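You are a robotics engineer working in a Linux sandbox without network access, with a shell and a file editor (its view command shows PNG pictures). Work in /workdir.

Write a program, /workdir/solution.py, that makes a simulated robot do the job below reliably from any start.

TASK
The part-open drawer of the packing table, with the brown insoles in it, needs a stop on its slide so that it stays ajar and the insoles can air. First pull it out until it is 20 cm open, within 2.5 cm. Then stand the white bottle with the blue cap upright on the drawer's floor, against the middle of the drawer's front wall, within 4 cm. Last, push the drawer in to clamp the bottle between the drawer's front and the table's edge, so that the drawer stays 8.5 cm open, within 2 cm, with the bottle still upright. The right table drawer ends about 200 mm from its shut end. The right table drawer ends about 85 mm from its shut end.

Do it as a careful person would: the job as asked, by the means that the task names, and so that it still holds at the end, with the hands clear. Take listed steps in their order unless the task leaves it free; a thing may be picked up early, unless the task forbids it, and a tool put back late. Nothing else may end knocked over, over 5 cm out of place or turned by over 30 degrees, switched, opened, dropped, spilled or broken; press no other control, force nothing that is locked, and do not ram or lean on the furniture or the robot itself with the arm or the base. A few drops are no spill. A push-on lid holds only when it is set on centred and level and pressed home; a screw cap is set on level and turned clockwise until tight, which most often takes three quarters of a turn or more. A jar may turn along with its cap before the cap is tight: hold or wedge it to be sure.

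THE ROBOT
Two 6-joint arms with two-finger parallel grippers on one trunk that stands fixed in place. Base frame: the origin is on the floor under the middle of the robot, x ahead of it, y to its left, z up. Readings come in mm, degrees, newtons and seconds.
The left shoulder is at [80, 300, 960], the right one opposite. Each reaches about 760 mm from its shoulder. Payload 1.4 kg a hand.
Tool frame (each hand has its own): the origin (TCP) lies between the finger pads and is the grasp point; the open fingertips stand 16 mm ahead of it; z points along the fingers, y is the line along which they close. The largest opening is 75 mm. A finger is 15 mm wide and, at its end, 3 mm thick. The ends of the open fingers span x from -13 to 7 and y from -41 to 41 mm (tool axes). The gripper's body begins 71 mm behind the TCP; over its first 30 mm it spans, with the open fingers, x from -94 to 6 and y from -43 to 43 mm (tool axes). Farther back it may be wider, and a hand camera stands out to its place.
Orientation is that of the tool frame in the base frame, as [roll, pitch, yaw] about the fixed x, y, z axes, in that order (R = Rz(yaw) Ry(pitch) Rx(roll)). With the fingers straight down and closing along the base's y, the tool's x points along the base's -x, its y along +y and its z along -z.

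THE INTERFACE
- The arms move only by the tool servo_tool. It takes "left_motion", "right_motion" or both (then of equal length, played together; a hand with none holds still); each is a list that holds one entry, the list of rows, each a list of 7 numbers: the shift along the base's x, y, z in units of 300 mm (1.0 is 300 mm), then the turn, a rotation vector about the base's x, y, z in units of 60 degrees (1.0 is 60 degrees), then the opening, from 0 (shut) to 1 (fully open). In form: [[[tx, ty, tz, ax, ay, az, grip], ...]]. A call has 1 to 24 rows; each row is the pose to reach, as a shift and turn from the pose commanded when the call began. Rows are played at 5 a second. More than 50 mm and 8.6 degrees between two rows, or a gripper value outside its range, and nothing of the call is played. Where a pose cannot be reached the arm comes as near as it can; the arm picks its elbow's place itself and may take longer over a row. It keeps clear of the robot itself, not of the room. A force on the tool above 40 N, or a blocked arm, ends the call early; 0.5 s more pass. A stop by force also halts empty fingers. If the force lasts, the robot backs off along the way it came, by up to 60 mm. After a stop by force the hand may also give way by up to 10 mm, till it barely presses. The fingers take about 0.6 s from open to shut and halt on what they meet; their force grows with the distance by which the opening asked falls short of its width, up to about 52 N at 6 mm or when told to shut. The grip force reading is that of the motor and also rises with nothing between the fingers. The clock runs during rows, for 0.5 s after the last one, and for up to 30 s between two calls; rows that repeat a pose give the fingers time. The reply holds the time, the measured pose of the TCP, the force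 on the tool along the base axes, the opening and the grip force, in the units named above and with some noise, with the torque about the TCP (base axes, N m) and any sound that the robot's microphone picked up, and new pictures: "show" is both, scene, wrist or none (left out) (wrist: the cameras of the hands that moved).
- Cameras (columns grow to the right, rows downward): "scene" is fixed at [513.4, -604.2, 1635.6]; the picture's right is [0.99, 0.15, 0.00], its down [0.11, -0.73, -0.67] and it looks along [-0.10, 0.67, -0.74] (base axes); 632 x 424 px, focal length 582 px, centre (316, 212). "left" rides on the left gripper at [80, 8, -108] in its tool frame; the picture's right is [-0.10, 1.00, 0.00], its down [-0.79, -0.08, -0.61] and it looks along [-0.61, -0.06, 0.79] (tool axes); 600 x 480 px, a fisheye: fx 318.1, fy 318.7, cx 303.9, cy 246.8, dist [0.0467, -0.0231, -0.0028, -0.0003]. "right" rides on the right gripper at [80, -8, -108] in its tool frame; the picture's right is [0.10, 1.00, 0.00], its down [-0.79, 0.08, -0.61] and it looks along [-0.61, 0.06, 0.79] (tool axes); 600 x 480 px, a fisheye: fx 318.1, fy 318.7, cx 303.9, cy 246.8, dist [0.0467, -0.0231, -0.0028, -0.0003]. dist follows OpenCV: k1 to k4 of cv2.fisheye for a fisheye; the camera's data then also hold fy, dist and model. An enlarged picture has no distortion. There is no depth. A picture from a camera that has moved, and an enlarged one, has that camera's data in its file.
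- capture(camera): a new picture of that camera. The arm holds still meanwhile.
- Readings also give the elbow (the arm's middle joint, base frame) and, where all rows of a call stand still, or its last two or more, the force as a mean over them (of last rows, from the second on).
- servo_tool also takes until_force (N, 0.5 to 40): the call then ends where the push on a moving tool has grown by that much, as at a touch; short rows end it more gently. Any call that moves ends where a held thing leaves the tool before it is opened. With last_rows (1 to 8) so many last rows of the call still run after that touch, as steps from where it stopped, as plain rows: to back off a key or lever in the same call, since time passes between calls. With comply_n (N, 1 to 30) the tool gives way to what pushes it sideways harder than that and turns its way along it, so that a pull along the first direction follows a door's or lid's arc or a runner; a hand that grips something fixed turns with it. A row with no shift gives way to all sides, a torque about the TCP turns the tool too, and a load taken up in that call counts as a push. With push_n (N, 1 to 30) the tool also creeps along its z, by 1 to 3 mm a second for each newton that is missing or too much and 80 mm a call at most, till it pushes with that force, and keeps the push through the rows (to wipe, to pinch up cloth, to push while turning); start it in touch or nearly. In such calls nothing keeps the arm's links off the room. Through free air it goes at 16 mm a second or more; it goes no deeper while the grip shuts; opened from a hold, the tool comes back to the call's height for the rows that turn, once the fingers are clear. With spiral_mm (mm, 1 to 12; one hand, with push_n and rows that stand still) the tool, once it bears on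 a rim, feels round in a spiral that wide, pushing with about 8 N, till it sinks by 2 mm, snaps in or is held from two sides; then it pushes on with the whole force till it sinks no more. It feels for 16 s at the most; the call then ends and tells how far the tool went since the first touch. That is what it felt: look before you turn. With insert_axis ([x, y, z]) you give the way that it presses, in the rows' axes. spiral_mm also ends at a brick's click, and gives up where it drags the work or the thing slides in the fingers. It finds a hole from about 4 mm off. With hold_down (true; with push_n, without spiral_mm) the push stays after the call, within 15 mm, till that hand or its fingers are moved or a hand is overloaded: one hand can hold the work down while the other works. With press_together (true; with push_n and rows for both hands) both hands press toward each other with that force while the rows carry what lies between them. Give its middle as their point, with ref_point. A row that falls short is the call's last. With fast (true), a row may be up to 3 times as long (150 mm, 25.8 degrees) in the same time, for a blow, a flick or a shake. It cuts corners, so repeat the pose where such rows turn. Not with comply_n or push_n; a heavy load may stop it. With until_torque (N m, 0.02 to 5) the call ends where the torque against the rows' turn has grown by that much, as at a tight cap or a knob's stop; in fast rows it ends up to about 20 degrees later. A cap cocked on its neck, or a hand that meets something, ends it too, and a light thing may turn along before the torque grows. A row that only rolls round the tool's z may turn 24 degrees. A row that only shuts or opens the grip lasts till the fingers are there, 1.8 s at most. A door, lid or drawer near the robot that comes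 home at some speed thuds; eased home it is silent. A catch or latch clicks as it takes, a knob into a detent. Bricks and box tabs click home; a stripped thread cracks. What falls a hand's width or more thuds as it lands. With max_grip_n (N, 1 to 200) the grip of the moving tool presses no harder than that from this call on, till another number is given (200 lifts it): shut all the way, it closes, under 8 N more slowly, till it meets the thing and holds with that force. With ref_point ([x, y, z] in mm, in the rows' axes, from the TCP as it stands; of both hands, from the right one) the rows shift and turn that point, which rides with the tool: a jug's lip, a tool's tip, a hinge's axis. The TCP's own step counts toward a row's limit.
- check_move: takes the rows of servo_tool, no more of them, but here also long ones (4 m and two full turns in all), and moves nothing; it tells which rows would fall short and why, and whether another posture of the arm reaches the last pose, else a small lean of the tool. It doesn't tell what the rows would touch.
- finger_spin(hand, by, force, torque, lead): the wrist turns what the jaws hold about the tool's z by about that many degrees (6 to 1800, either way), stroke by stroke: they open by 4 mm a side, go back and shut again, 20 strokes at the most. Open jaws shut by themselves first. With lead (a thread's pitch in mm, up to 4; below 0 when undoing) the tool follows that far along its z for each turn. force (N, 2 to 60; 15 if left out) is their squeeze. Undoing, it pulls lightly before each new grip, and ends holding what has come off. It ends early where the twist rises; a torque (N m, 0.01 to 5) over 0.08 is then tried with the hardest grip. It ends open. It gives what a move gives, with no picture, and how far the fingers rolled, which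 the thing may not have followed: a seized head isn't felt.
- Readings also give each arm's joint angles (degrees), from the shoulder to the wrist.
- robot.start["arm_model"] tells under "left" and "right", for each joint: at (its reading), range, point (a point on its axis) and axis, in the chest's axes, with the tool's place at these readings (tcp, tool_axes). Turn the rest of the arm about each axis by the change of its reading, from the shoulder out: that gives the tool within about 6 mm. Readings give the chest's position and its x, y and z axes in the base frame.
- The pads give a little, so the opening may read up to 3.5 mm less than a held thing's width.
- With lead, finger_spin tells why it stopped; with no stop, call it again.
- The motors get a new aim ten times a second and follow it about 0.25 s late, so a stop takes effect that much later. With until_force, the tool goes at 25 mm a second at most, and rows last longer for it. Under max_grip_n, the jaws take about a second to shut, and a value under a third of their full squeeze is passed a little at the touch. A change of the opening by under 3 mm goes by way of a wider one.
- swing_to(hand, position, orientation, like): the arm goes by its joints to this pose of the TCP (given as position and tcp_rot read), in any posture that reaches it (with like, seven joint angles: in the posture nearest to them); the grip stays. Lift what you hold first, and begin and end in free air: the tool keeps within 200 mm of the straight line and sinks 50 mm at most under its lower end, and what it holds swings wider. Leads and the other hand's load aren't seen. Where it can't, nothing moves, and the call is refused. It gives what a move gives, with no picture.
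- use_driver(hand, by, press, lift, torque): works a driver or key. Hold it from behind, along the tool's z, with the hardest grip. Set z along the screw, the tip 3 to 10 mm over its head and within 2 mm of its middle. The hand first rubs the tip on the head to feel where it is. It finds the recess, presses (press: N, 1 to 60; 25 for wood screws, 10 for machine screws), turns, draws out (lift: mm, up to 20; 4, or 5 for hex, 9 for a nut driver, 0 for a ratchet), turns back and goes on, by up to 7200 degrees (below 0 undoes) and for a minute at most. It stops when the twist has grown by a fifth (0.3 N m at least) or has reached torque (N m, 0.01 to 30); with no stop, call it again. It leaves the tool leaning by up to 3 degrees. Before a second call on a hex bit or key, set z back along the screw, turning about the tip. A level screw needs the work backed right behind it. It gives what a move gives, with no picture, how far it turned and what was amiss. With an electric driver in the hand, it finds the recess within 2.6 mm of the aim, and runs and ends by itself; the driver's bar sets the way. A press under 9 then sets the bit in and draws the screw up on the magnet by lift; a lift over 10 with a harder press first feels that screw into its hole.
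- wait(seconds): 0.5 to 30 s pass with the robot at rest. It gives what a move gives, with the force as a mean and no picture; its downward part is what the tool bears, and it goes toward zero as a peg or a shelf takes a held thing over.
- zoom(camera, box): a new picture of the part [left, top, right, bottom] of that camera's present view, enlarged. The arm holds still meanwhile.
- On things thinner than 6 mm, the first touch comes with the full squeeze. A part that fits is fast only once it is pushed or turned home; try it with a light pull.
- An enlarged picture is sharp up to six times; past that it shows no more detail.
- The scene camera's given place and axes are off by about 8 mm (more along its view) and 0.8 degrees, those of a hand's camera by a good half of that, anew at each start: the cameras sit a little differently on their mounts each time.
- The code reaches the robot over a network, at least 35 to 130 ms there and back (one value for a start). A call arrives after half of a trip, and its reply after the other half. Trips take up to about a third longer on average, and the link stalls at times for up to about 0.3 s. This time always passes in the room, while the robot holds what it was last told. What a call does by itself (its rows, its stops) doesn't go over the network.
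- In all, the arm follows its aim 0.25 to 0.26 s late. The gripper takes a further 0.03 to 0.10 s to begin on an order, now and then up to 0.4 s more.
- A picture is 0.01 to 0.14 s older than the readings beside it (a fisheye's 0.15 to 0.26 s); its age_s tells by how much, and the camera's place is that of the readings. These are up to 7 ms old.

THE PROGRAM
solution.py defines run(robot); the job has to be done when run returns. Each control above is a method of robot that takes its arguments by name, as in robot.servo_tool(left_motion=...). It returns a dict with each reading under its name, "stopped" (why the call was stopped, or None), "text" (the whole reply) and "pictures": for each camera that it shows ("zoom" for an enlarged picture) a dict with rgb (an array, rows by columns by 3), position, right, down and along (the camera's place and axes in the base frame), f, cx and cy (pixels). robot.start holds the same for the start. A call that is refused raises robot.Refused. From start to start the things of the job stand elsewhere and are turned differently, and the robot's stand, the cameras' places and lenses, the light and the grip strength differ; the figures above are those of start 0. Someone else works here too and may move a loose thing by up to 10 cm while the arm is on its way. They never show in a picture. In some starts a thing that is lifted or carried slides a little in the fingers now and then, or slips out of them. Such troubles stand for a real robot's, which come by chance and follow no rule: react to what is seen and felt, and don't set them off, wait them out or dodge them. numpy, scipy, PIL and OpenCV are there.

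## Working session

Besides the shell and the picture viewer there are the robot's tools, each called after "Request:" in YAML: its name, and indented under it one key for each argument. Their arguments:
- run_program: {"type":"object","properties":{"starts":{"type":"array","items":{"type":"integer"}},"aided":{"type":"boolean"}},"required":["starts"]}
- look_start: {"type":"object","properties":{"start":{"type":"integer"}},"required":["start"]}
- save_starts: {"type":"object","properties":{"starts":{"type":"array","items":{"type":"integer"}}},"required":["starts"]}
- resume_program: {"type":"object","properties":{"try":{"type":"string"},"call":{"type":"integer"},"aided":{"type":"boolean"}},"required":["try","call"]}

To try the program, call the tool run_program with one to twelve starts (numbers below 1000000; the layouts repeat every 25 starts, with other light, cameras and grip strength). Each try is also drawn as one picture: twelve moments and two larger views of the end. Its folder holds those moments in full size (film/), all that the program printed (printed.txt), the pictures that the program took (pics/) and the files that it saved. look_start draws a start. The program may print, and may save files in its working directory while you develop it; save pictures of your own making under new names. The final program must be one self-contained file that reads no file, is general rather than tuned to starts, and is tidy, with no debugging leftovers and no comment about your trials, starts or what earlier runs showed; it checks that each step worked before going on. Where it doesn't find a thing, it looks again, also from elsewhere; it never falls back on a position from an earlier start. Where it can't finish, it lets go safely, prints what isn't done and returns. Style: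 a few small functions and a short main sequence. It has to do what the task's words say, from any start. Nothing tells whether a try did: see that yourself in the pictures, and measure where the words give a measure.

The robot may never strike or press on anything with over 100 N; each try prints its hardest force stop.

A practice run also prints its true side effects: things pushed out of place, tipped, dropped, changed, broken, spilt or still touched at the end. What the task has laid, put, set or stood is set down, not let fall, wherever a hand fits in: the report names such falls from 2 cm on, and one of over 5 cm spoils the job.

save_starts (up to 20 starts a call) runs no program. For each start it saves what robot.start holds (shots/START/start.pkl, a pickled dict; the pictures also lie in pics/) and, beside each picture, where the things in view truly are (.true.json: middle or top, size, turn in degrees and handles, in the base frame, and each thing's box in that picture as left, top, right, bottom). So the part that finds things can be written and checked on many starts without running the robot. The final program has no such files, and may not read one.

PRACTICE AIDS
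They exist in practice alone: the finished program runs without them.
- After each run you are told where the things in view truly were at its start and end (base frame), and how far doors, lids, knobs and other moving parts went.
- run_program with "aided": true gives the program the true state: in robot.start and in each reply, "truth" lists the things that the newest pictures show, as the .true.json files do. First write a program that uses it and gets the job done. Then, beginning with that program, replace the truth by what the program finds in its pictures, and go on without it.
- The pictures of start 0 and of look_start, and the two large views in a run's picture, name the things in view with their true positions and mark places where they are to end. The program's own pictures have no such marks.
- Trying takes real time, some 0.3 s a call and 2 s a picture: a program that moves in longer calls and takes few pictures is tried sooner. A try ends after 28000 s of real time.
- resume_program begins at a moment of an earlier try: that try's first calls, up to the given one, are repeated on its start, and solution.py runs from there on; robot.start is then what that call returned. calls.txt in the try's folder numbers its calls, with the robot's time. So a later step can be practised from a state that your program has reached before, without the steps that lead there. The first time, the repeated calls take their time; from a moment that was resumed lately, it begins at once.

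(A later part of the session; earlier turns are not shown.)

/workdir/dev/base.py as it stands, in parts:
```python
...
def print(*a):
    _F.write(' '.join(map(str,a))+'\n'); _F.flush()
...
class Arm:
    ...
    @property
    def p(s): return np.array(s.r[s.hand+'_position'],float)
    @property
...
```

View /workdir/pics/a.png

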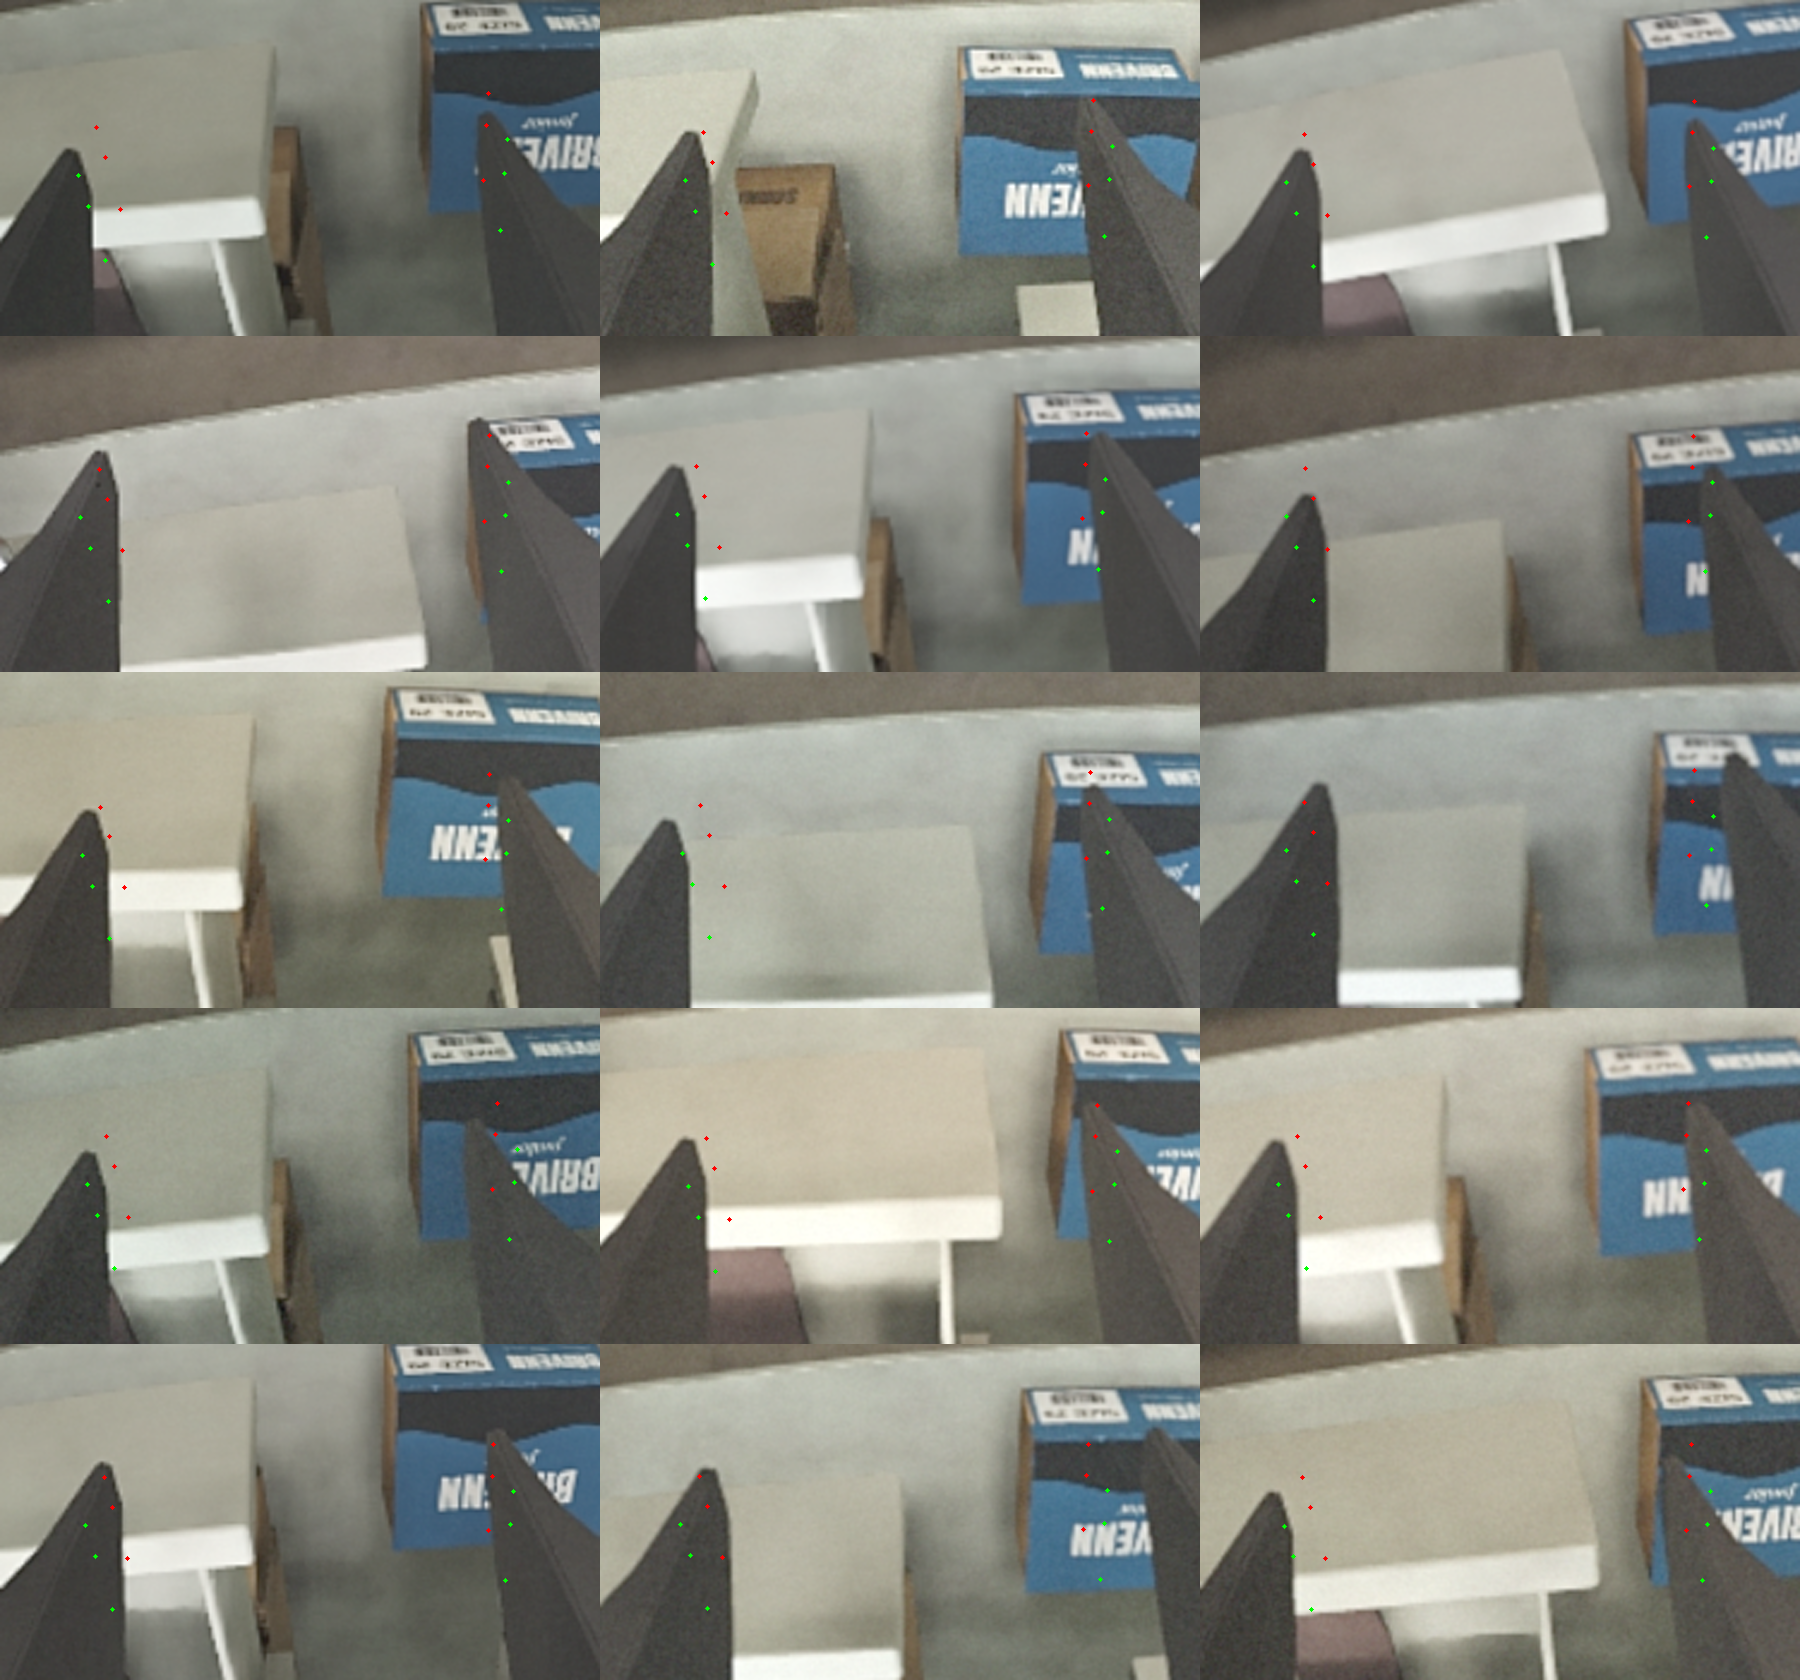

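```bash
cd /workdir; mkdir -p src; cat > src/a_vision.py <<'E'
"""Prop the table drawer ajar with the bottle: pull it out, stand the bottle in it, push it home.

Drawer, bottle and fingers are found by fitting their outlines to the edges in the pictures.
The arms are soft, so every move is repeated until the readings or the pictures confirm it.
All lengths are in mm, all angles in degrees.
"""
import cv2
import numpy as np
from scipy.spatial.transform import Rotation

UP = np.array([0.0, 0.0, 1.0])

# The furniture, in drawer axes: from the foot of the front wall's middle, x into the table, z up.
FLOOR_HEIGHT = 704.0
PANEL, PANEL_HALF, PANEL_TOP, PANEL_BOTTOM = 18.0, 250.0, 96.0, -14.0
SIDE_HALF, SIDE_THICK, SIDE_TOP, DEPTH = 235.0, 4.0, 86.0, 380.0
HANDLE, HANDLE_HALF, HANDLE_RADIUS = np.array([-53.0, 0.0, 41.0]), 70.0, 6.0
TABLE_UNDER, TABLE_TOP = 102.0, 136.0
OVERHANG = 25.0  # the table's edge lies this much less than the opening from the front wall


def unit(v):
    v = np.asarray(v, float)
    return v / np.maximum(np.linalg.norm(v, axis=-1, keepdims=True), 1e-9)


def turn(vector):
    """Rotation matrices for rotation vectors."""
    return Rotation.from_rotvec(vector, degrees=True).as_matrix()


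def spin(points, matrices):
    return points @ np.swapaxes(matrices, -1, -2)


def box_distance(points, boxes):
    """Distance from each point to the nearest of the boxes, negative inside one."""
    out = np.maximum(boxes[:, 0] - points[..., None, :], points[..., None, :] - boxes[:, 1])
    return (np.linalg.norm(np.maximum(out, 0), axis=-1) + np.minimum(out.max(-1), 0)).min(-1)


class View:
    """A picture with its camera. Errors of its direction are turns about the pivot."""

    def __init__(self, picture):
        self.rgb = picture["rgb"]
        self.image = cv2.GaussianBlur(np.log(self.rgb.astype(np.float32) + 20), (0, 0), 0.8)
        self.place = np.array(picture["position"], float)
        self.axes = Rotation.from_matrix(np.transpose([picture[k] for k in ("right", "down", "along")])).as_matrix()
        self.focal = np.array([picture["f"], picture.get("fy", picture["f"])])
        self.centre = np.array([picture["cx"], picture["cy"]])
        self.lens = np.r_[picture["dist"][::-1], 1] if picture.get("model") == "fisheye" else None
        self.pivot, self.slack = self.place, 1.0
        self.free = np.zeros(self.rgb.shape[:2], np.float32)
        self.free[4:-4, 4:-4] = 1

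    def project(self, points):
        p = (points - self.place) @ self.axes
        if self.lens is None:
            return p[..., :2] / np.maximum(p[..., 2:], 1) * self.focal + self.centre
        angle = np.minimum(np.arctan2(np.linalg.norm(p[..., :2], axis=-1), p[..., 2]), 1.5)[..., None]
        return unit(p[..., :2]) * angle * np.polyval(self.lens, angle ** 2) * self.focal + self.centre

    def ray(self, pixel):
        m = (np.asarray(pixel) - self.centre) / self.focal
        if self.lens is None:
            return self.axes @ unit([*m, 1])
        angle = np.linalg.norm(m)
        for _ in range(6):
            angle = np.linalg.norm(m) / np.polyval(self.lens, angle ** 2)
        return self.axes @ [*(unit(m) * np.sin(angle)), np.cos(angle)]

    def hide(self, corners):
        """Disregard the part of the picture that a convex body with these corners covers."""
        cv2.fillConvexPoly(self.free, cv2.convexHull(self.project(corners).astype(np.int32)), 0)


def sample(image, pixels):
    maps = pixels.reshape(-1, pixels.shape[-2], 2).astype(np.float32)
    return cv2.remap(image, maps, None, cv2.INTER_LINEAR).reshape(pixels.shape[:-1] + image.shape[2:])


def trace(view, outline, poses):
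    """Pixels and normals of an outline in each pose, which of them show, and which have a bright side.

    An outline gives points, their directions along the edge, and those two flags.
    """
    points, along, shown, sided = outline(view, np.atleast_2d(poses))
    pixels = view.project(points)
    tangent = unit(view.project(points + along) - pixels)
    return pixels, tangent[..., ::-1] * [1, -1], shown * sample(view.free, pixels), sided


def support(view, outline, poses, blur=1.0):
    """For each pose, the share of the outline that lies on like-directed edges of the picture."""
    smooth = cv2.GaussianBlur(view.image, (0, 0), blur)
    slopes = [cv2.Sobel(smooth, -1, *order) * blur / 8 for order in ((1, 0), (0, 1))]
    scores = []
    for batch in np.array_split(np.atleast_2d(poses), 1 + len(np.atleast_2d(poses)) // 1000):
        pixels, normal, shown, sided = trace(view, outline, batch)
        gx, gy = (sample(slope, pixels) for slope in slopes)
        across = gx * normal[..., :1] + gy * normal[..., 1:]
        total = np.sqrt((gx ** 2 + gy ** 2).sum(-1))
        match = (np.linalg.norm(across, axis=-1) / (total + 1e-6)) ** 8 * total / (total + 0.02)
        match *= ~sided | (across.sum(-1) > 0)
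        scores.append((match * shown).sum(-1) / (shown.sum(-1) + 0.1 * shown.shape[-1]))
    return np.concatenate(scores)


def edge_offsets(view, pixels, normal, sided, reach):
    """How far along its normal each pixel finds an edge, and how distinct that edge is."""
    steps = np.arange(-reach - 1.5, reach + 1.6, 0.5)
    profile = sample(view.image, pixels[:, None] + steps[:, None] * normal[:, None])
    change = profile[:, 4:] - profile[:, :-4]
    size = np.linalg.norm(change, axis=-1) * (~sided[:, None] | (change.sum(-1) > 0))
    left, middle, right, steps = size[:, :-2], size[:, 1:-1], size[:, 2:], steps[3:-3]
    merit = (middle >= left) * (middle > right) * middle / (middle + 0.15)
    pick = np.arange(len(pixels)), np.argmax(merit * np.exp(-0.7 * (steps / reach) ** 2), axis=1)
    fraction = (right - left)[pick] / np.maximum((2 * middle - left - right)[pick], 1e-6)
    return steps[pick[1]] + 0.25 * np.clip(fraction, -1, 1), merit[pick]


def refine(views, outline, pose, guess, spread, reaches=(8, 6, 4, 3, 2, 2)):
    """Pull an outline onto the nearby edges; the guess and its spread hold what these leave open."""
    for reach in reaches:
        rows, gaps, weights = [], [], []
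        for view in views:
            pixels, normal, shown, sided = trace(view, outline, np.vstack([pose, pose + 0.01 * np.diag(spread)]))
            offset, merit = edge_offsets(view, pixels[0], normal[0], sided, reach)
            rows.append(100 * ((pixels[1:] - pixels[0]) * normal[0]).sum(-1).T)
            gaps.append(offset)
            weights.append(0.3 * merit * shown[0])
        rows, gaps, weights = (np.concatenate(part) for part in (rows, gaps, weights))
        step = np.zeros(len(pose))
        for scale in (reach / 2, reach / 3, reach / 4):
            weighted = rows.T * weights / (1 + ((gaps - rows @ step) / scale) ** 2)
            step = np.linalg.solve(weighted @ rows + np.eye(len(pose)), weighted @ gaps + (guess - pose) / spread)
        pose = pose + step * spread
    return pose


def best_fit(views, outline, trials, spread, guess=None, keep=10, blur=2.5):
    """The pose that fits best when the most promising trial poses are refined, and its support."""
    rough = sum(support(view, outline, trials, blur) for view in views)
    fits = np.array([refine(views, outline, trial, trial if guess is None else guess, spread)
                     for trial in trials[np.argsort(-rough)[:keep]]])
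    scores = np.mean([support(view, outline, fits) for view in views], axis=0)
    return fits[np.argmax(scores)], scores.max()


def scatter(guess, spread, count):
    return np.vstack([guess, guess + spread * np.random.default_rng(0).normal(size=(count, len(guess)))])


def strokes(lines, spacing):
    """Points along lines (from, to, mark), with their directions and marks."""
    points, along, marks = [], [], []
    for start, end, mark in lines:
        way = np.subtract(end, start)
        count = max(3, int(np.linalg.norm(way) / spacing))
        points += [start + way * (i + 0.5) / count for i in range(count)]
        along += [unit(way)] * count
        marks += [mark] * count
    return np.array(points), np.array(along), np.array(marks)


class Drawer:
    """Where the drawer is and how far it is open."""

    def __init__(self, pose):
        self.pose = np.array(pose[:5], float)
        self.origin, self.opening = self.pose[:3], self.pose[4]
        self.axes = turn(UP * self.pose[3])
        self.inward, self.edge = self.axes[:, 0], self.opening - OVERHANG

    def point(self, local):
        return self.origin + spin(np.asarray(local, float), self.axes)

    def local(self, points):
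        return (points - self.origin) @ self.axes

    def opened_to(self, opening):
        return Drawer([*self.point([self.opening - opening, 0, 0]), self.pose[3], opening])

    def boxes(self):
        """Front panel, side walls, floor and table top as pairs of corners in drawer axes."""
        inner = SIDE_HALF - SIDE_THICK
        return np.array([[[-PANEL, -PANEL_HALF, PANEL_BOTTOM], [0, PANEL_HALF, PANEL_TOP]],
                         [[0, -SIDE_HALF, -5], [DEPTH, -inner, SIDE_TOP]],
                         [[0, inner, -5], [DEPTH, SIDE_HALF, SIDE_TOP]],
                         [[0, -inner, -5], [DEPTH, inner, 0]],
                         [[self.edge, -1000, TABLE_UNDER], [1000, 1000, TABLE_TOP]]])

    def in_sight(self, eye, points):
        """Which points, in drawer axes like the eye, the furniture does not cover."""
        boxes = self.boxes() + [[1], [-1]]
        crossings = (boxes - eye) / (points - eye + 1e-6)[..., None, None, :]
        enter, leave = crossings.min(-2).max(-1), crossings.max(-2).min(-1)
        return ~((enter < leave) & (enter < 1) & (leave > 0)).any(-1)


def drawer_lines():
    """The edges of the furniture. A "lit" edge is brighter on its left, seen from above."""
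    rim = [(-PANEL, PANEL_HALF), (-PANEL, -PANEL_HALF), (0, -PANEL_HALF), (0, PANEL_HALF)]
    lines = [((*rim[i - 1], PANEL_TOP), (*rim[i], PANEL_TOP), "lit") for i in range(4)]
    lines += [((-PANEL, -PANEL_HALF, PANEL_BOTTOM), (-PANEL, PANEL_HALF, PANEL_BOTTOM), "plain")]
    lines += [((0, -400, z), (0, 400, z), "table") for z in (TABLE_UNDER, TABLE_TOP)]
    for s in (-1, 1):
        lines += [((-PANEL, s * PANEL_HALF, PANEL_BOTTOM), (-PANEL, s * PANEL_HALF, PANEL_TOP), "plain")] * 2
        lines += [(*((2, s * SIDE_HALF, SIDE_TOP), (170, s * SIDE_HALF, SIDE_TOP))[::-s], "lit")] * 2
        lines += [(HANDLE + [0, s * 60, 0], HANDLE - [0, s * 60, 0], "rod")] * 2
        lines += [(*(HANDLE + [10, s * HANDLE_HALF, 0], HANDLE + [32, s * HANDLE_HALF, 0])[::k], "rod") for k in (-1, 1)]
    return strokes(lines, 18)


DRAWER_POINTS, DRAWER_ALONG, DRAWER_MARKS = drawer_lines()


def drawer_outline(view, poses):
    """Poses: the drawer's origin, its yaw, its opening, and the turn that corrects the camera."""
    axes, fix = turn(poses[:, 3:4] * UP), turn(-poses[:, 5:])
    typical = Drawer(np.median(poses, axis=0))
    eye = typical.local(view.place)
    flank = unit(np.cross(DRAWER_ALONG, DRAWER_POINTS - eye)) * HANDLE_RADIUS * (DRAWER_MARKS == "rod")[:, None]
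    shift = np.outer(DRAWER_MARKS == "table", [1, 0, 0])
    shown = typical.in_sight(eye, DRAWER_POINTS + shift * typical.edge)
    local = DRAWER_POINTS + flank + shift * (poses[:, 4, None, None] - OVERHANG)
    points = view.pivot + spin(poses[:, None, :3] + spin(local, axes) - view.pivot, fix)
    return points, spin(DRAWER_ALONG, fix @ axes), shown, DRAWER_MARKS == "lit"
E
cat > dev/t1.py <<'E'
import sys,pickle,json,time; sys.path[:0]=['src','dev']
from a_vision import *
import a_vision as V
np.set_printoptions(precision=1,suppress=True,linewidth=160)
def draw(view,outline,pose,k=2,im=None,col=None):
    px,n,sh,sd=trace(view,outline,pose)
    if im is None: im=cv2.resize(view.rgb,None,fx=k,fy=k,interpolation=cv2.INTER_CUBIC)
    for u,nn,s,d in zip(px[0],n[0],sh[0],sd):
        if s>.5:
            u=(u+.5)*k-.5
            cv2.circle(im,(int(u[0]*16),int(u[1]*16)),24,col or ((255,0,0) if d else (0,255,0)),-1,cv2.LINE_AA,4)
            if d: cv2.line(im,(int(u[0]),int(u[1])),(int(u[0]+nn[0]*6),int(u[1]+nn[1]*6)),(255,0,0))
    return im
def save(ims,cols=3,out='pics/a.png'):
    h=max(i.shape[0] for i in ims); w=max(i.shape[1] for i in ims)
    S=np.zeros((h*((len(ims)+cols-1)//cols),w*cols,3),np.uint8)
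    for k,i in enumerate(ims): S[k//cols*h:k//cols*h+i.shape[0],k%cols*w:k%cols*w+i.shape[1]]=i
    cv2.imwrite(out,S[:,:,::-1])
def true_drawer(T):
    t=[x for x in T if x['name']=='right table drawer'][0]; h=t['handles'][0]
    return np.array([h[0]-V.HANDLE[0],h[1],704,0,t['now']])
if __name__=='__main__':
    ims=[]
    for s in range(25):
        st=pickle.load(open(f'shots/{s}/start.pkl','rb')); T=json.load(open(f'shots/{s}/pics/000_scene.true.json'))['things']
        v=View(st['pictures']['scene']); g=np.r_[true_drawer(T),0,0,0]; sp=np.array([12,12,8,1,5,.6,.6,.6])
        t=time.time(); p,sc=best_fit([v],drawer_outline,scatter(g,sp,2000),sp,g)
        print(s,p-g,round(sc,2),round(time.time()-t,1))
        if s in(0,1,12,21): ims.append(draw(v,drawer_outline,p,1.5))
    save(ims,2)
E
python3 dev/t1.py
```

```text
0 [-2.9  1.6  4.6  0.6 -0.3 -0.6  0.  -0.3] 0.57 0.2
1 [-7.2  2.2  0.  -0.1 -0.1 -0.2 -0.2  0.4] 0.55 0.2
2 [-10.7   9.2  -3.7  -0.    1.8   0.7  -0.2  -0.1] 0.61 0.2
3 [-1.6  1.1 -3.9 -0.3 -7.1  0.1  0.3  0.1] 0.6 0.2
4 [ 8.4  1.2  0.6 -0.5  2.1 -0.1  0.3  0.4] 0.6 0.2
5 [-4.6 11.2 -1.9 -0.5  1.6  0.3  0.   0.2] 0.61 0.2
6 [ 0.7 -8.5  0.1 -0.   0.8  0.   0.  -0.2] 0.6 0.2
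7 [-3.5 -0.7  1.9  0.3  1.1 -0.2 -0.2 -0.1] 0.66 0.2
8 [-2.7 -4.   0.8 -0.5  0.2  0.2 -0.1  0.1] 0.63 0.2
9 [ 4.9  9.2  4.9  0.3  1.9  0.2 -0.1 -0.1] 0.63 0.2
10 [-8.2 -2.3 -0.4  0.1  0.8  0.1 -0.2 -0.3] 0.66 0.2
11 [-3.   5.4  5.6 -0.3  1.   0.3 -0.3  0.3] 0.63 0.2
12 [-5.3  5.4 -2.3 -0.1  1.1  0.3 -0.   0. ] 0.63 0.2
13 [ 6.3  1.6 -2.4  0.1 -0.4 -0.1  0.4 -0.2] 0.62 0.2
14 [ 0.5  5.3  2.1  0.2  0.2 -0.4  0.2 -0.1] 0.57 0.2
15 [ 4.5 -4.5  1.   0.2 -0.3  0.3  0.2 -0.3] 0.66 0.2
16 [ -8.4 -11.1   1.3  -0.3  -0.3   0.1  -0.4   0.2] 0.65 0.2
17 [-0.4 -6.7 -0.2 -0.3  0.8  0.1  0.  -0.1] 0.63 0.2
18 [-1.8  3.4  2.6  0.2  1.5 -0.4 -0.2 -0.1] 0.62 0.2
19 [-8.   4.4  5.   0.3  1.  -0.6 -0.1 -0.3] 0.65 0.2
20 [-6.1 -2.5  7.6  0.1  1.7  0.9 -0.4  0.1] 0.68 0.2
21 [-1.4  0.1 -7.6  1.   1.2  0.3 -0.3 -0.4] 0.7 0.2
22 [-4.8  8.5  3.6 -0.4  1.4 -0.3 -0.3  0.2] 0.61 0.2
23 [-8.   5.7 -1.3  0.1  1.5  0.1 -0.1 -0.2] 0.64 0.2
24 [ 6.9  2.4 -4.3  0.1  0.9  0.4  0.4  0.2] 0.61 0.2
```

View /workdir/pics/a.png

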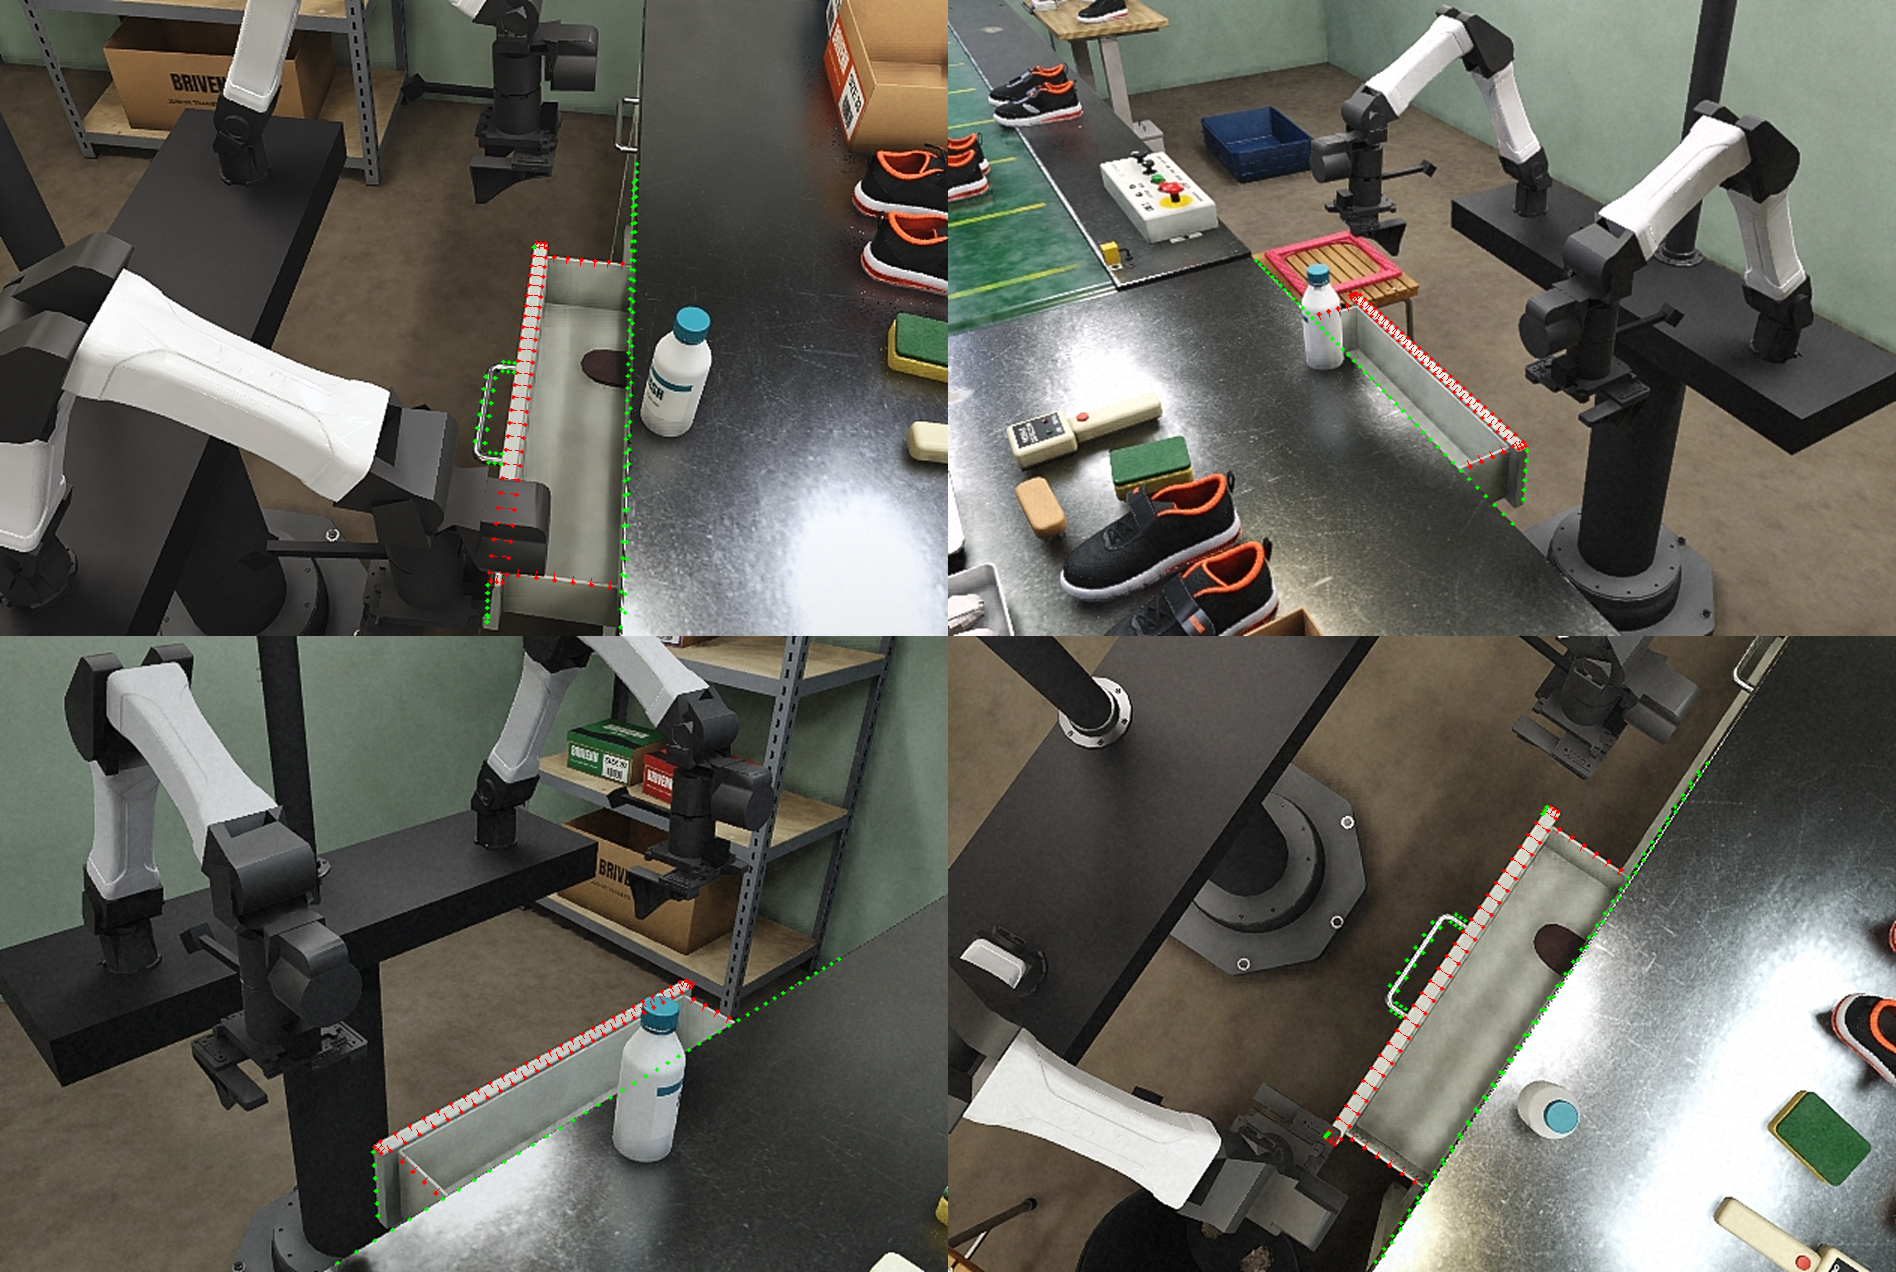

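```bash
cd /workdir; ls; ls dev src runs; cat src/a_vision.py
```

```text
dev
pics
runs
shots
solution.py
src
start0
tab.py
dev:
base.py
cam.py
e1.py
e2.py
e3.py
e4.py
kin.py
sheet.py
show.py
t1.py

runs:
002_start1
004_start0
005_start0
006_start1
006_start12
006_start15
006_start21
006_start3
006_start8
007_start1
007_start15
008_start1
008_start15

src:
a_vision.py
"""Prop the table drawer ajar with the bottle: pull it out, stand the bottle in it, push it home.

Drawer, bottle and fingers are found by fitting their outlines to the edges in the pictures.
The arms are soft, so every move is repeated until the readings or the pictures confirm it.
All lengths are in mm, all angles in degrees.
"""
import cv2
import numpy as np
from scipy.spatial.transform import Rotation

UP = np.array([0.0, 0.0, 1.0])

# The furniture, in drawer axes: from the foot of the front wall's middle, x into the table, z up.
FLOOR_HEIGHT = 704.0
PANEL, PANEL_HALF, PANEL_TOP, PANEL_BOTTOM = 18.0, 250.0, 96.0, -14.0
SIDE_HALF, SIDE_THICK, SIDE_TOP, DEPTH = 235.0, 4.0, 86.0, 380.0
HANDLE, HANDLE_HALF, HANDLE_RADIUS = np.array([-53.0, 0.0, 41.0]), 70.0, 6.0
TABLE_UNDER, TABLE_TOP = 102.0, 136.0
OVERHANG = 25.0  # the table's edge lies this much less than the opening from the front wall


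def unit(v):
    v = np.asarray(v, float)
    return v / np.maximum(np.linalg.norm(v, axis=-1, keepdims=True), 1e-9)


def turn(vector):
    """Rotation matrices for rotation vectors."""
    return Rotation.from_rotvec(vector, degrees=True).as_matrix()


def spin(points, matrices):
    return points @ np.swapaxes(matrices, -1, -2)


def box_distance(points, boxes):
    """Distance from each point to the nearest of the boxes, negative inside one."""
    out = np.maximum(boxes[:, 0] - points[..., None, :], points[..., None, :] - boxes[:, 1])
    return (np.linalg.norm(np.maximum(out, 0), axis=-1) + np.minimum(out.max(-1), 0)).min(-1)


class View:
    """A picture with its camera. Errors of its direction are turns about the pivot."""

    def __init__(self, picture):
        self.rgb = picture["rgb"]
        self.image = cv2.GaussianBlur(np.log(self.rgb.astype(np.float32) + 20), (0, 0), 0.8)
        self.place = np.array(picture["position"], float)
        self.axes = Rotation.from_matrix(np.transpose([picture[k] for k in ("right", "down", "along")])).as_matrix()
        self.focal = np.array([picture["f"], picture.get("fy", picture["f"])])
        self.centre = np.array([picture["cx"], picture["cy"]])
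        self.lens = np.r_[picture["dist"][::-1], 1] if picture.get("model") == "fisheye" else None
        self.pivot, self.slack = self.place, 1.0
        self.free = np.zeros(self.rgb.shape[:2], np.float32)
        self.free[4:-4, 4:-4] = 1

    def project(self, points):
        p = (points - self.place) @ self.axes
        if self.lens is None:
            return p[..., :2] / np.maximum(p[..., 2:], 1) * self.focal + self.centre
        angle = np.minimum(np.arctan2(np.linalg.norm(p[..., :2], axis=-1), p[..., 2]), 1.5)[..., None]
        return unit(p[..., :2]) * angle * np.polyval(self.lens, angle ** 2) * self.focal + self.centre

    def ray(self, pixel):
        m = (np.asarray(pixel) - self.centre) / self.focal
        if self.lens is None:
            return self.axes @ unit([*m, 1])
        angle = np.linalg.norm(m)
        for _ in range(6):
            angle = np.linalg.norm(m) / np.polyval(self.lens, angle ** 2)
        return self.axes @ [*(unit(m) * np.sin(angle)), np.cos(angle)]

    def hide(self, corners):
        """Disregard the part of the picture that a convex body with these corners covers."""
        cv2.fillConvexPoly(self.free, cv2.convexHull(self.project(corners).astype(np.int32)), 0)


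def sample(image, pixels):
    maps = pixels.reshape(-1, pixels.shape[-2], 2).astype(np.float32)
    return cv2.remap(image, maps, None, cv2.INTER_LINEAR).reshape(pixels.shape[:-1] + image.shape[2:])


def trace(view, outline, poses):
    """Pixels and normals of an outline in each pose, which of them show, and which have a bright side.

    An outline gives points, their directions along the edge, and those two flags.
    """
    points, along, shown, sided = outline(view, np.atleast_2d(poses))
    pixels = view.project(points)
    tangent = unit(view.project(points + along) - pixels)
    return pixels, tangent[..., ::-1] * [1, -1], shown * sample(view.free, pixels), sided


def support(view, outline, poses, blur=1.0):
    """For each pose, the share of the outline that lies on like-directed edges of the picture."""
    smooth = cv2.GaussianBlur(view.image, (0, 0), blur)
    slopes = [cv2.Sobel(smooth, -1, *order) * blur / 8 for order in ((1, 0), (0, 1))]
    scores = []
    for batch in np.array_split(np.atleast_2d(poses), 1 + len(np.atleast_2d(poses)) // 1000):
        pixels, normal, shown, sided = trace(view, outline, batch)
        gx, gy = (sample(slope, pixels) for slope in slopes)
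        across = gx * normal[..., :1] + gy * normal[..., 1:]
        total = np.sqrt((gx ** 2 + gy ** 2).sum(-1))
        match = (np.linalg.norm(across, axis=-1) / (total + 1e-6)) ** 8 * total / (total + 0.02)
        match *= ~sided | (across.sum(-1) > 0)
        scores.append((match * shown).sum(-1) / (shown.sum(-1) + 0.1 * shown.shape[-1]))
    return np.concatenate(scores)


def edge_offsets(view, pixels, normal, sided, reach):
    """How far along its normal each pixel finds an edge, and how distinct that edge is."""
    steps = np.arange(-reach - 1.5, reach + 1.6, 0.5)
    profile = sample(view.image, pixels[:, None] + steps[:, None] * normal[:, None])
    change = profile[:, 4:] - profile[:, :-4]
    size = np.linalg.norm(change, axis=-1) * (~sided[:, None] | (change.sum(-1) > 0))
    left, middle, right, steps = size[:, :-2], size[:, 1:-1], size[:, 2:], steps[3:-3]
    merit = (middle >= left) * (middle > right) * middle / (middle + 0.15)
    pick = np.arange(len(pixels)), np.argmax(merit * np.exp(-0.7 * (steps / reach) ** 2), axis=1)
    fraction = (right - left)[pick] / np.maximum((2 * middle - left - right)[pick], 1e-6)
    return steps[pick[1]] + 0.25 * np.clip(fraction, -1, 1), merit[pick]


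def refine(views, outline, pose, guess, spread, reaches=(8, 6, 4, 3, 2, 2)):
    """Pull an outline onto the nearby edges; the guess and its spread hold what these leave open."""
    for reach in reaches:
        rows, gaps, weights = [], [], []
        for view in views:
            pixels, normal, shown, sided = trace(view, outline, np.vstack([pose, pose + 0.01 * np.diag(spread)]))
            offset, merit = edge_offsets(view, pixels[0], normal[0], sided, reach)
            rows.append(100 * ((pixels[1:] - pixels[0]) * normal[0]).sum(-1).T)
            gaps.append(offset)
            weights.append(0.3 * merit * shown[0])
        rows, gaps, weights = (np.concatenate(part) for part in (rows, gaps, weights))
        step = np.zeros(len(pose))
        for scale in (reach / 2, reach / 3, reach / 4):
            weighted = rows.T * weights / (1 + ((gaps - rows @ step) / scale) ** 2)
            step = np.linalg.solve(weighted @ rows + np.eye(len(pose)), weighted @ gaps + (guess - pose) / spread)
        pose = pose + step * spread
    return pose


def best_fit(views, outline, trials, spread, guess=None, keep=10, blur=2.5):
    """The pose that fits best when the most promising trial poses are refined, and its support."""
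    rough = sum(support(view, outline, trials, blur) for view in views)
    fits = np.array([refine(views, outline, trial, trial if guess is None else guess, spread)
                     for trial in trials[np.argsort(-rough)[:keep]]])
    scores = np.mean([support(view, outline, fits) for view in views], axis=0)
    return fits[np.argmax(scores)], scores.max()


def scatter(guess, spread, count):
    return np.vstack([guess, guess + spread * np.random.default_rng(0).normal(size=(count, len(guess)))])


def strokes(lines, spacing):
    """Points along lines (from, to, mark), with their directions and marks."""
    points, along, marks = [], [], []
    for start, end, mark in lines:
        way = np.subtract(end, start)
        count = max(3, int(np.linalg.norm(way) / spacing))
        points += [start + way * (i + 0.5) / count for i in range(count)]
        along += [unit(way)] * count
        marks += [mark] * count
    return np.array(points), np.array(along), np.array(marks)


class Drawer:
    """Where the drawer is and how far it is open."""

    def __init__(self, pose):
        self.pose = np.array(pose[:5], float)
        self.origin, self.opening = self.pose[:3], self.pose[4]
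        self.axes = turn(UP * self.pose[3])
        self.inward, self.edge = self.axes[:, 0], self.opening - OVERHANG

    def point(self, local):
        return self.origin + spin(np.asarray(local, float), self.axes)

    def local(self, points):
        return (points - self.origin) @ self.axes

    def opened_to(self, opening):
        return Drawer([*self.point([self.opening - opening, 0, 0]), self.pose[3], opening])

    def boxes(self):
        """Front panel, side walls, floor and table top as pairs of corners in drawer axes."""
        inner = SIDE_HALF - SIDE_THICK
        return np.array([[[-PANEL, -PANEL_HALF, PANEL_BOTTOM], [0, PANEL_HALF, PANEL_TOP]],
                         [[0, -SIDE_HALF, -5], [DEPTH, -inner, SIDE_TOP]],
                         [[0, inner, -5], [DEPTH, SIDE_HALF, SIDE_TOP]],
                         [[0, -inner, -5], [DEPTH, inner, 0]],
                         [[self.edge, -1000, TABLE_UNDER], [1000, 1000, TABLE_TOP]]])

    def in_sight(self, eye, points):
        """Which points, in drawer axes like the eye, the furniture does not cover."""
        boxes = self.boxes() + [[1], [-1]]
        crossings = (boxes - eye) / (points - eye + 1e-6)[..., None, None, :]
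        enter, leave = crossings.min(-2).max(-1), crossings.max(-2).min(-1)
        return ~((enter < leave) & (enter < 1) & (leave > 0)).any(-1)


def drawer_lines():
    """The edges of the furniture. A "lit" edge is brighter on its left, seen from above."""
    rim = [(-PANEL, PANEL_HALF), (-PANEL, -PANEL_HALF), (0, -PANEL_HALF), (0, PANEL_HALF)]
    lines = [((*rim[i - 1], PANEL_TOP), (*rim[i], PANEL_TOP), "lit") for i in range(4)]
    lines += [((-PANEL, -PANEL_HALF, PANEL_BOTTOM), (-PANEL, PANEL_HALF, PANEL_BOTTOM), "plain")]
    lines += [((0, -400, z), (0, 400, z), "table") for z in (TABLE_UNDER, TABLE_TOP)]
    for s in (-1, 1):
        lines += [((-PANEL, s * PANEL_HALF, PANEL_BOTTOM), (-PANEL, s * PANEL_HALF, PANEL_TOP), "plain")] * 2
        lines += [(*((2, s * SIDE_HALF, SIDE_TOP), (170, s * SIDE_HALF, SIDE_TOP))[::-s], "lit")] * 2
        lines += [(HANDLE + [0, s * 60, 0], HANDLE - [0, s * 60, 0], "rod")] * 2
        lines += [(*(HANDLE + [10, s * HANDLE_HALF, 0], HANDLE + [32, s * HANDLE_HALF, 0])[::k], "rod") for k in (-1, 1)]
    return strokes(lines, 18)


DRAWER_POINTS, DRAWER_ALONG, DRAWER_MARKS = drawer_lines()


def drawer_outline(view, poses):
    """Poses: the drawer's origin, its yaw, its opening, and the turn that corrects the camera."""
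    axes, fix = turn(poses[:, 3:4] * UP), turn(-poses[:, 5:])
    typical = Drawer(np.median(poses, axis=0))
    eye = typical.local(view.place)
    flank = unit(np.cross(DRAWER_ALONG, DRAWER_POINTS - eye)) * HANDLE_RADIUS * (DRAWER_MARKS == "rod")[:, None]
    shift = np.outer(DRAWER_MARKS == "table", [1, 0, 0])
    shown = typical.in_sight(eye, DRAWER_POINTS + shift * typical.edge)
    local = DRAWER_POINTS + flank + shift * (poses[:, 4, None, None] - OVERHANG)
    points = view.pivot + spin(poses[:, None, :3] + spin(local, axes) - view.pivot, fix)
    return points, spin(DRAWER_ALONG, fix @ axes), shown, DRAWER_MARKS == "lit"
```

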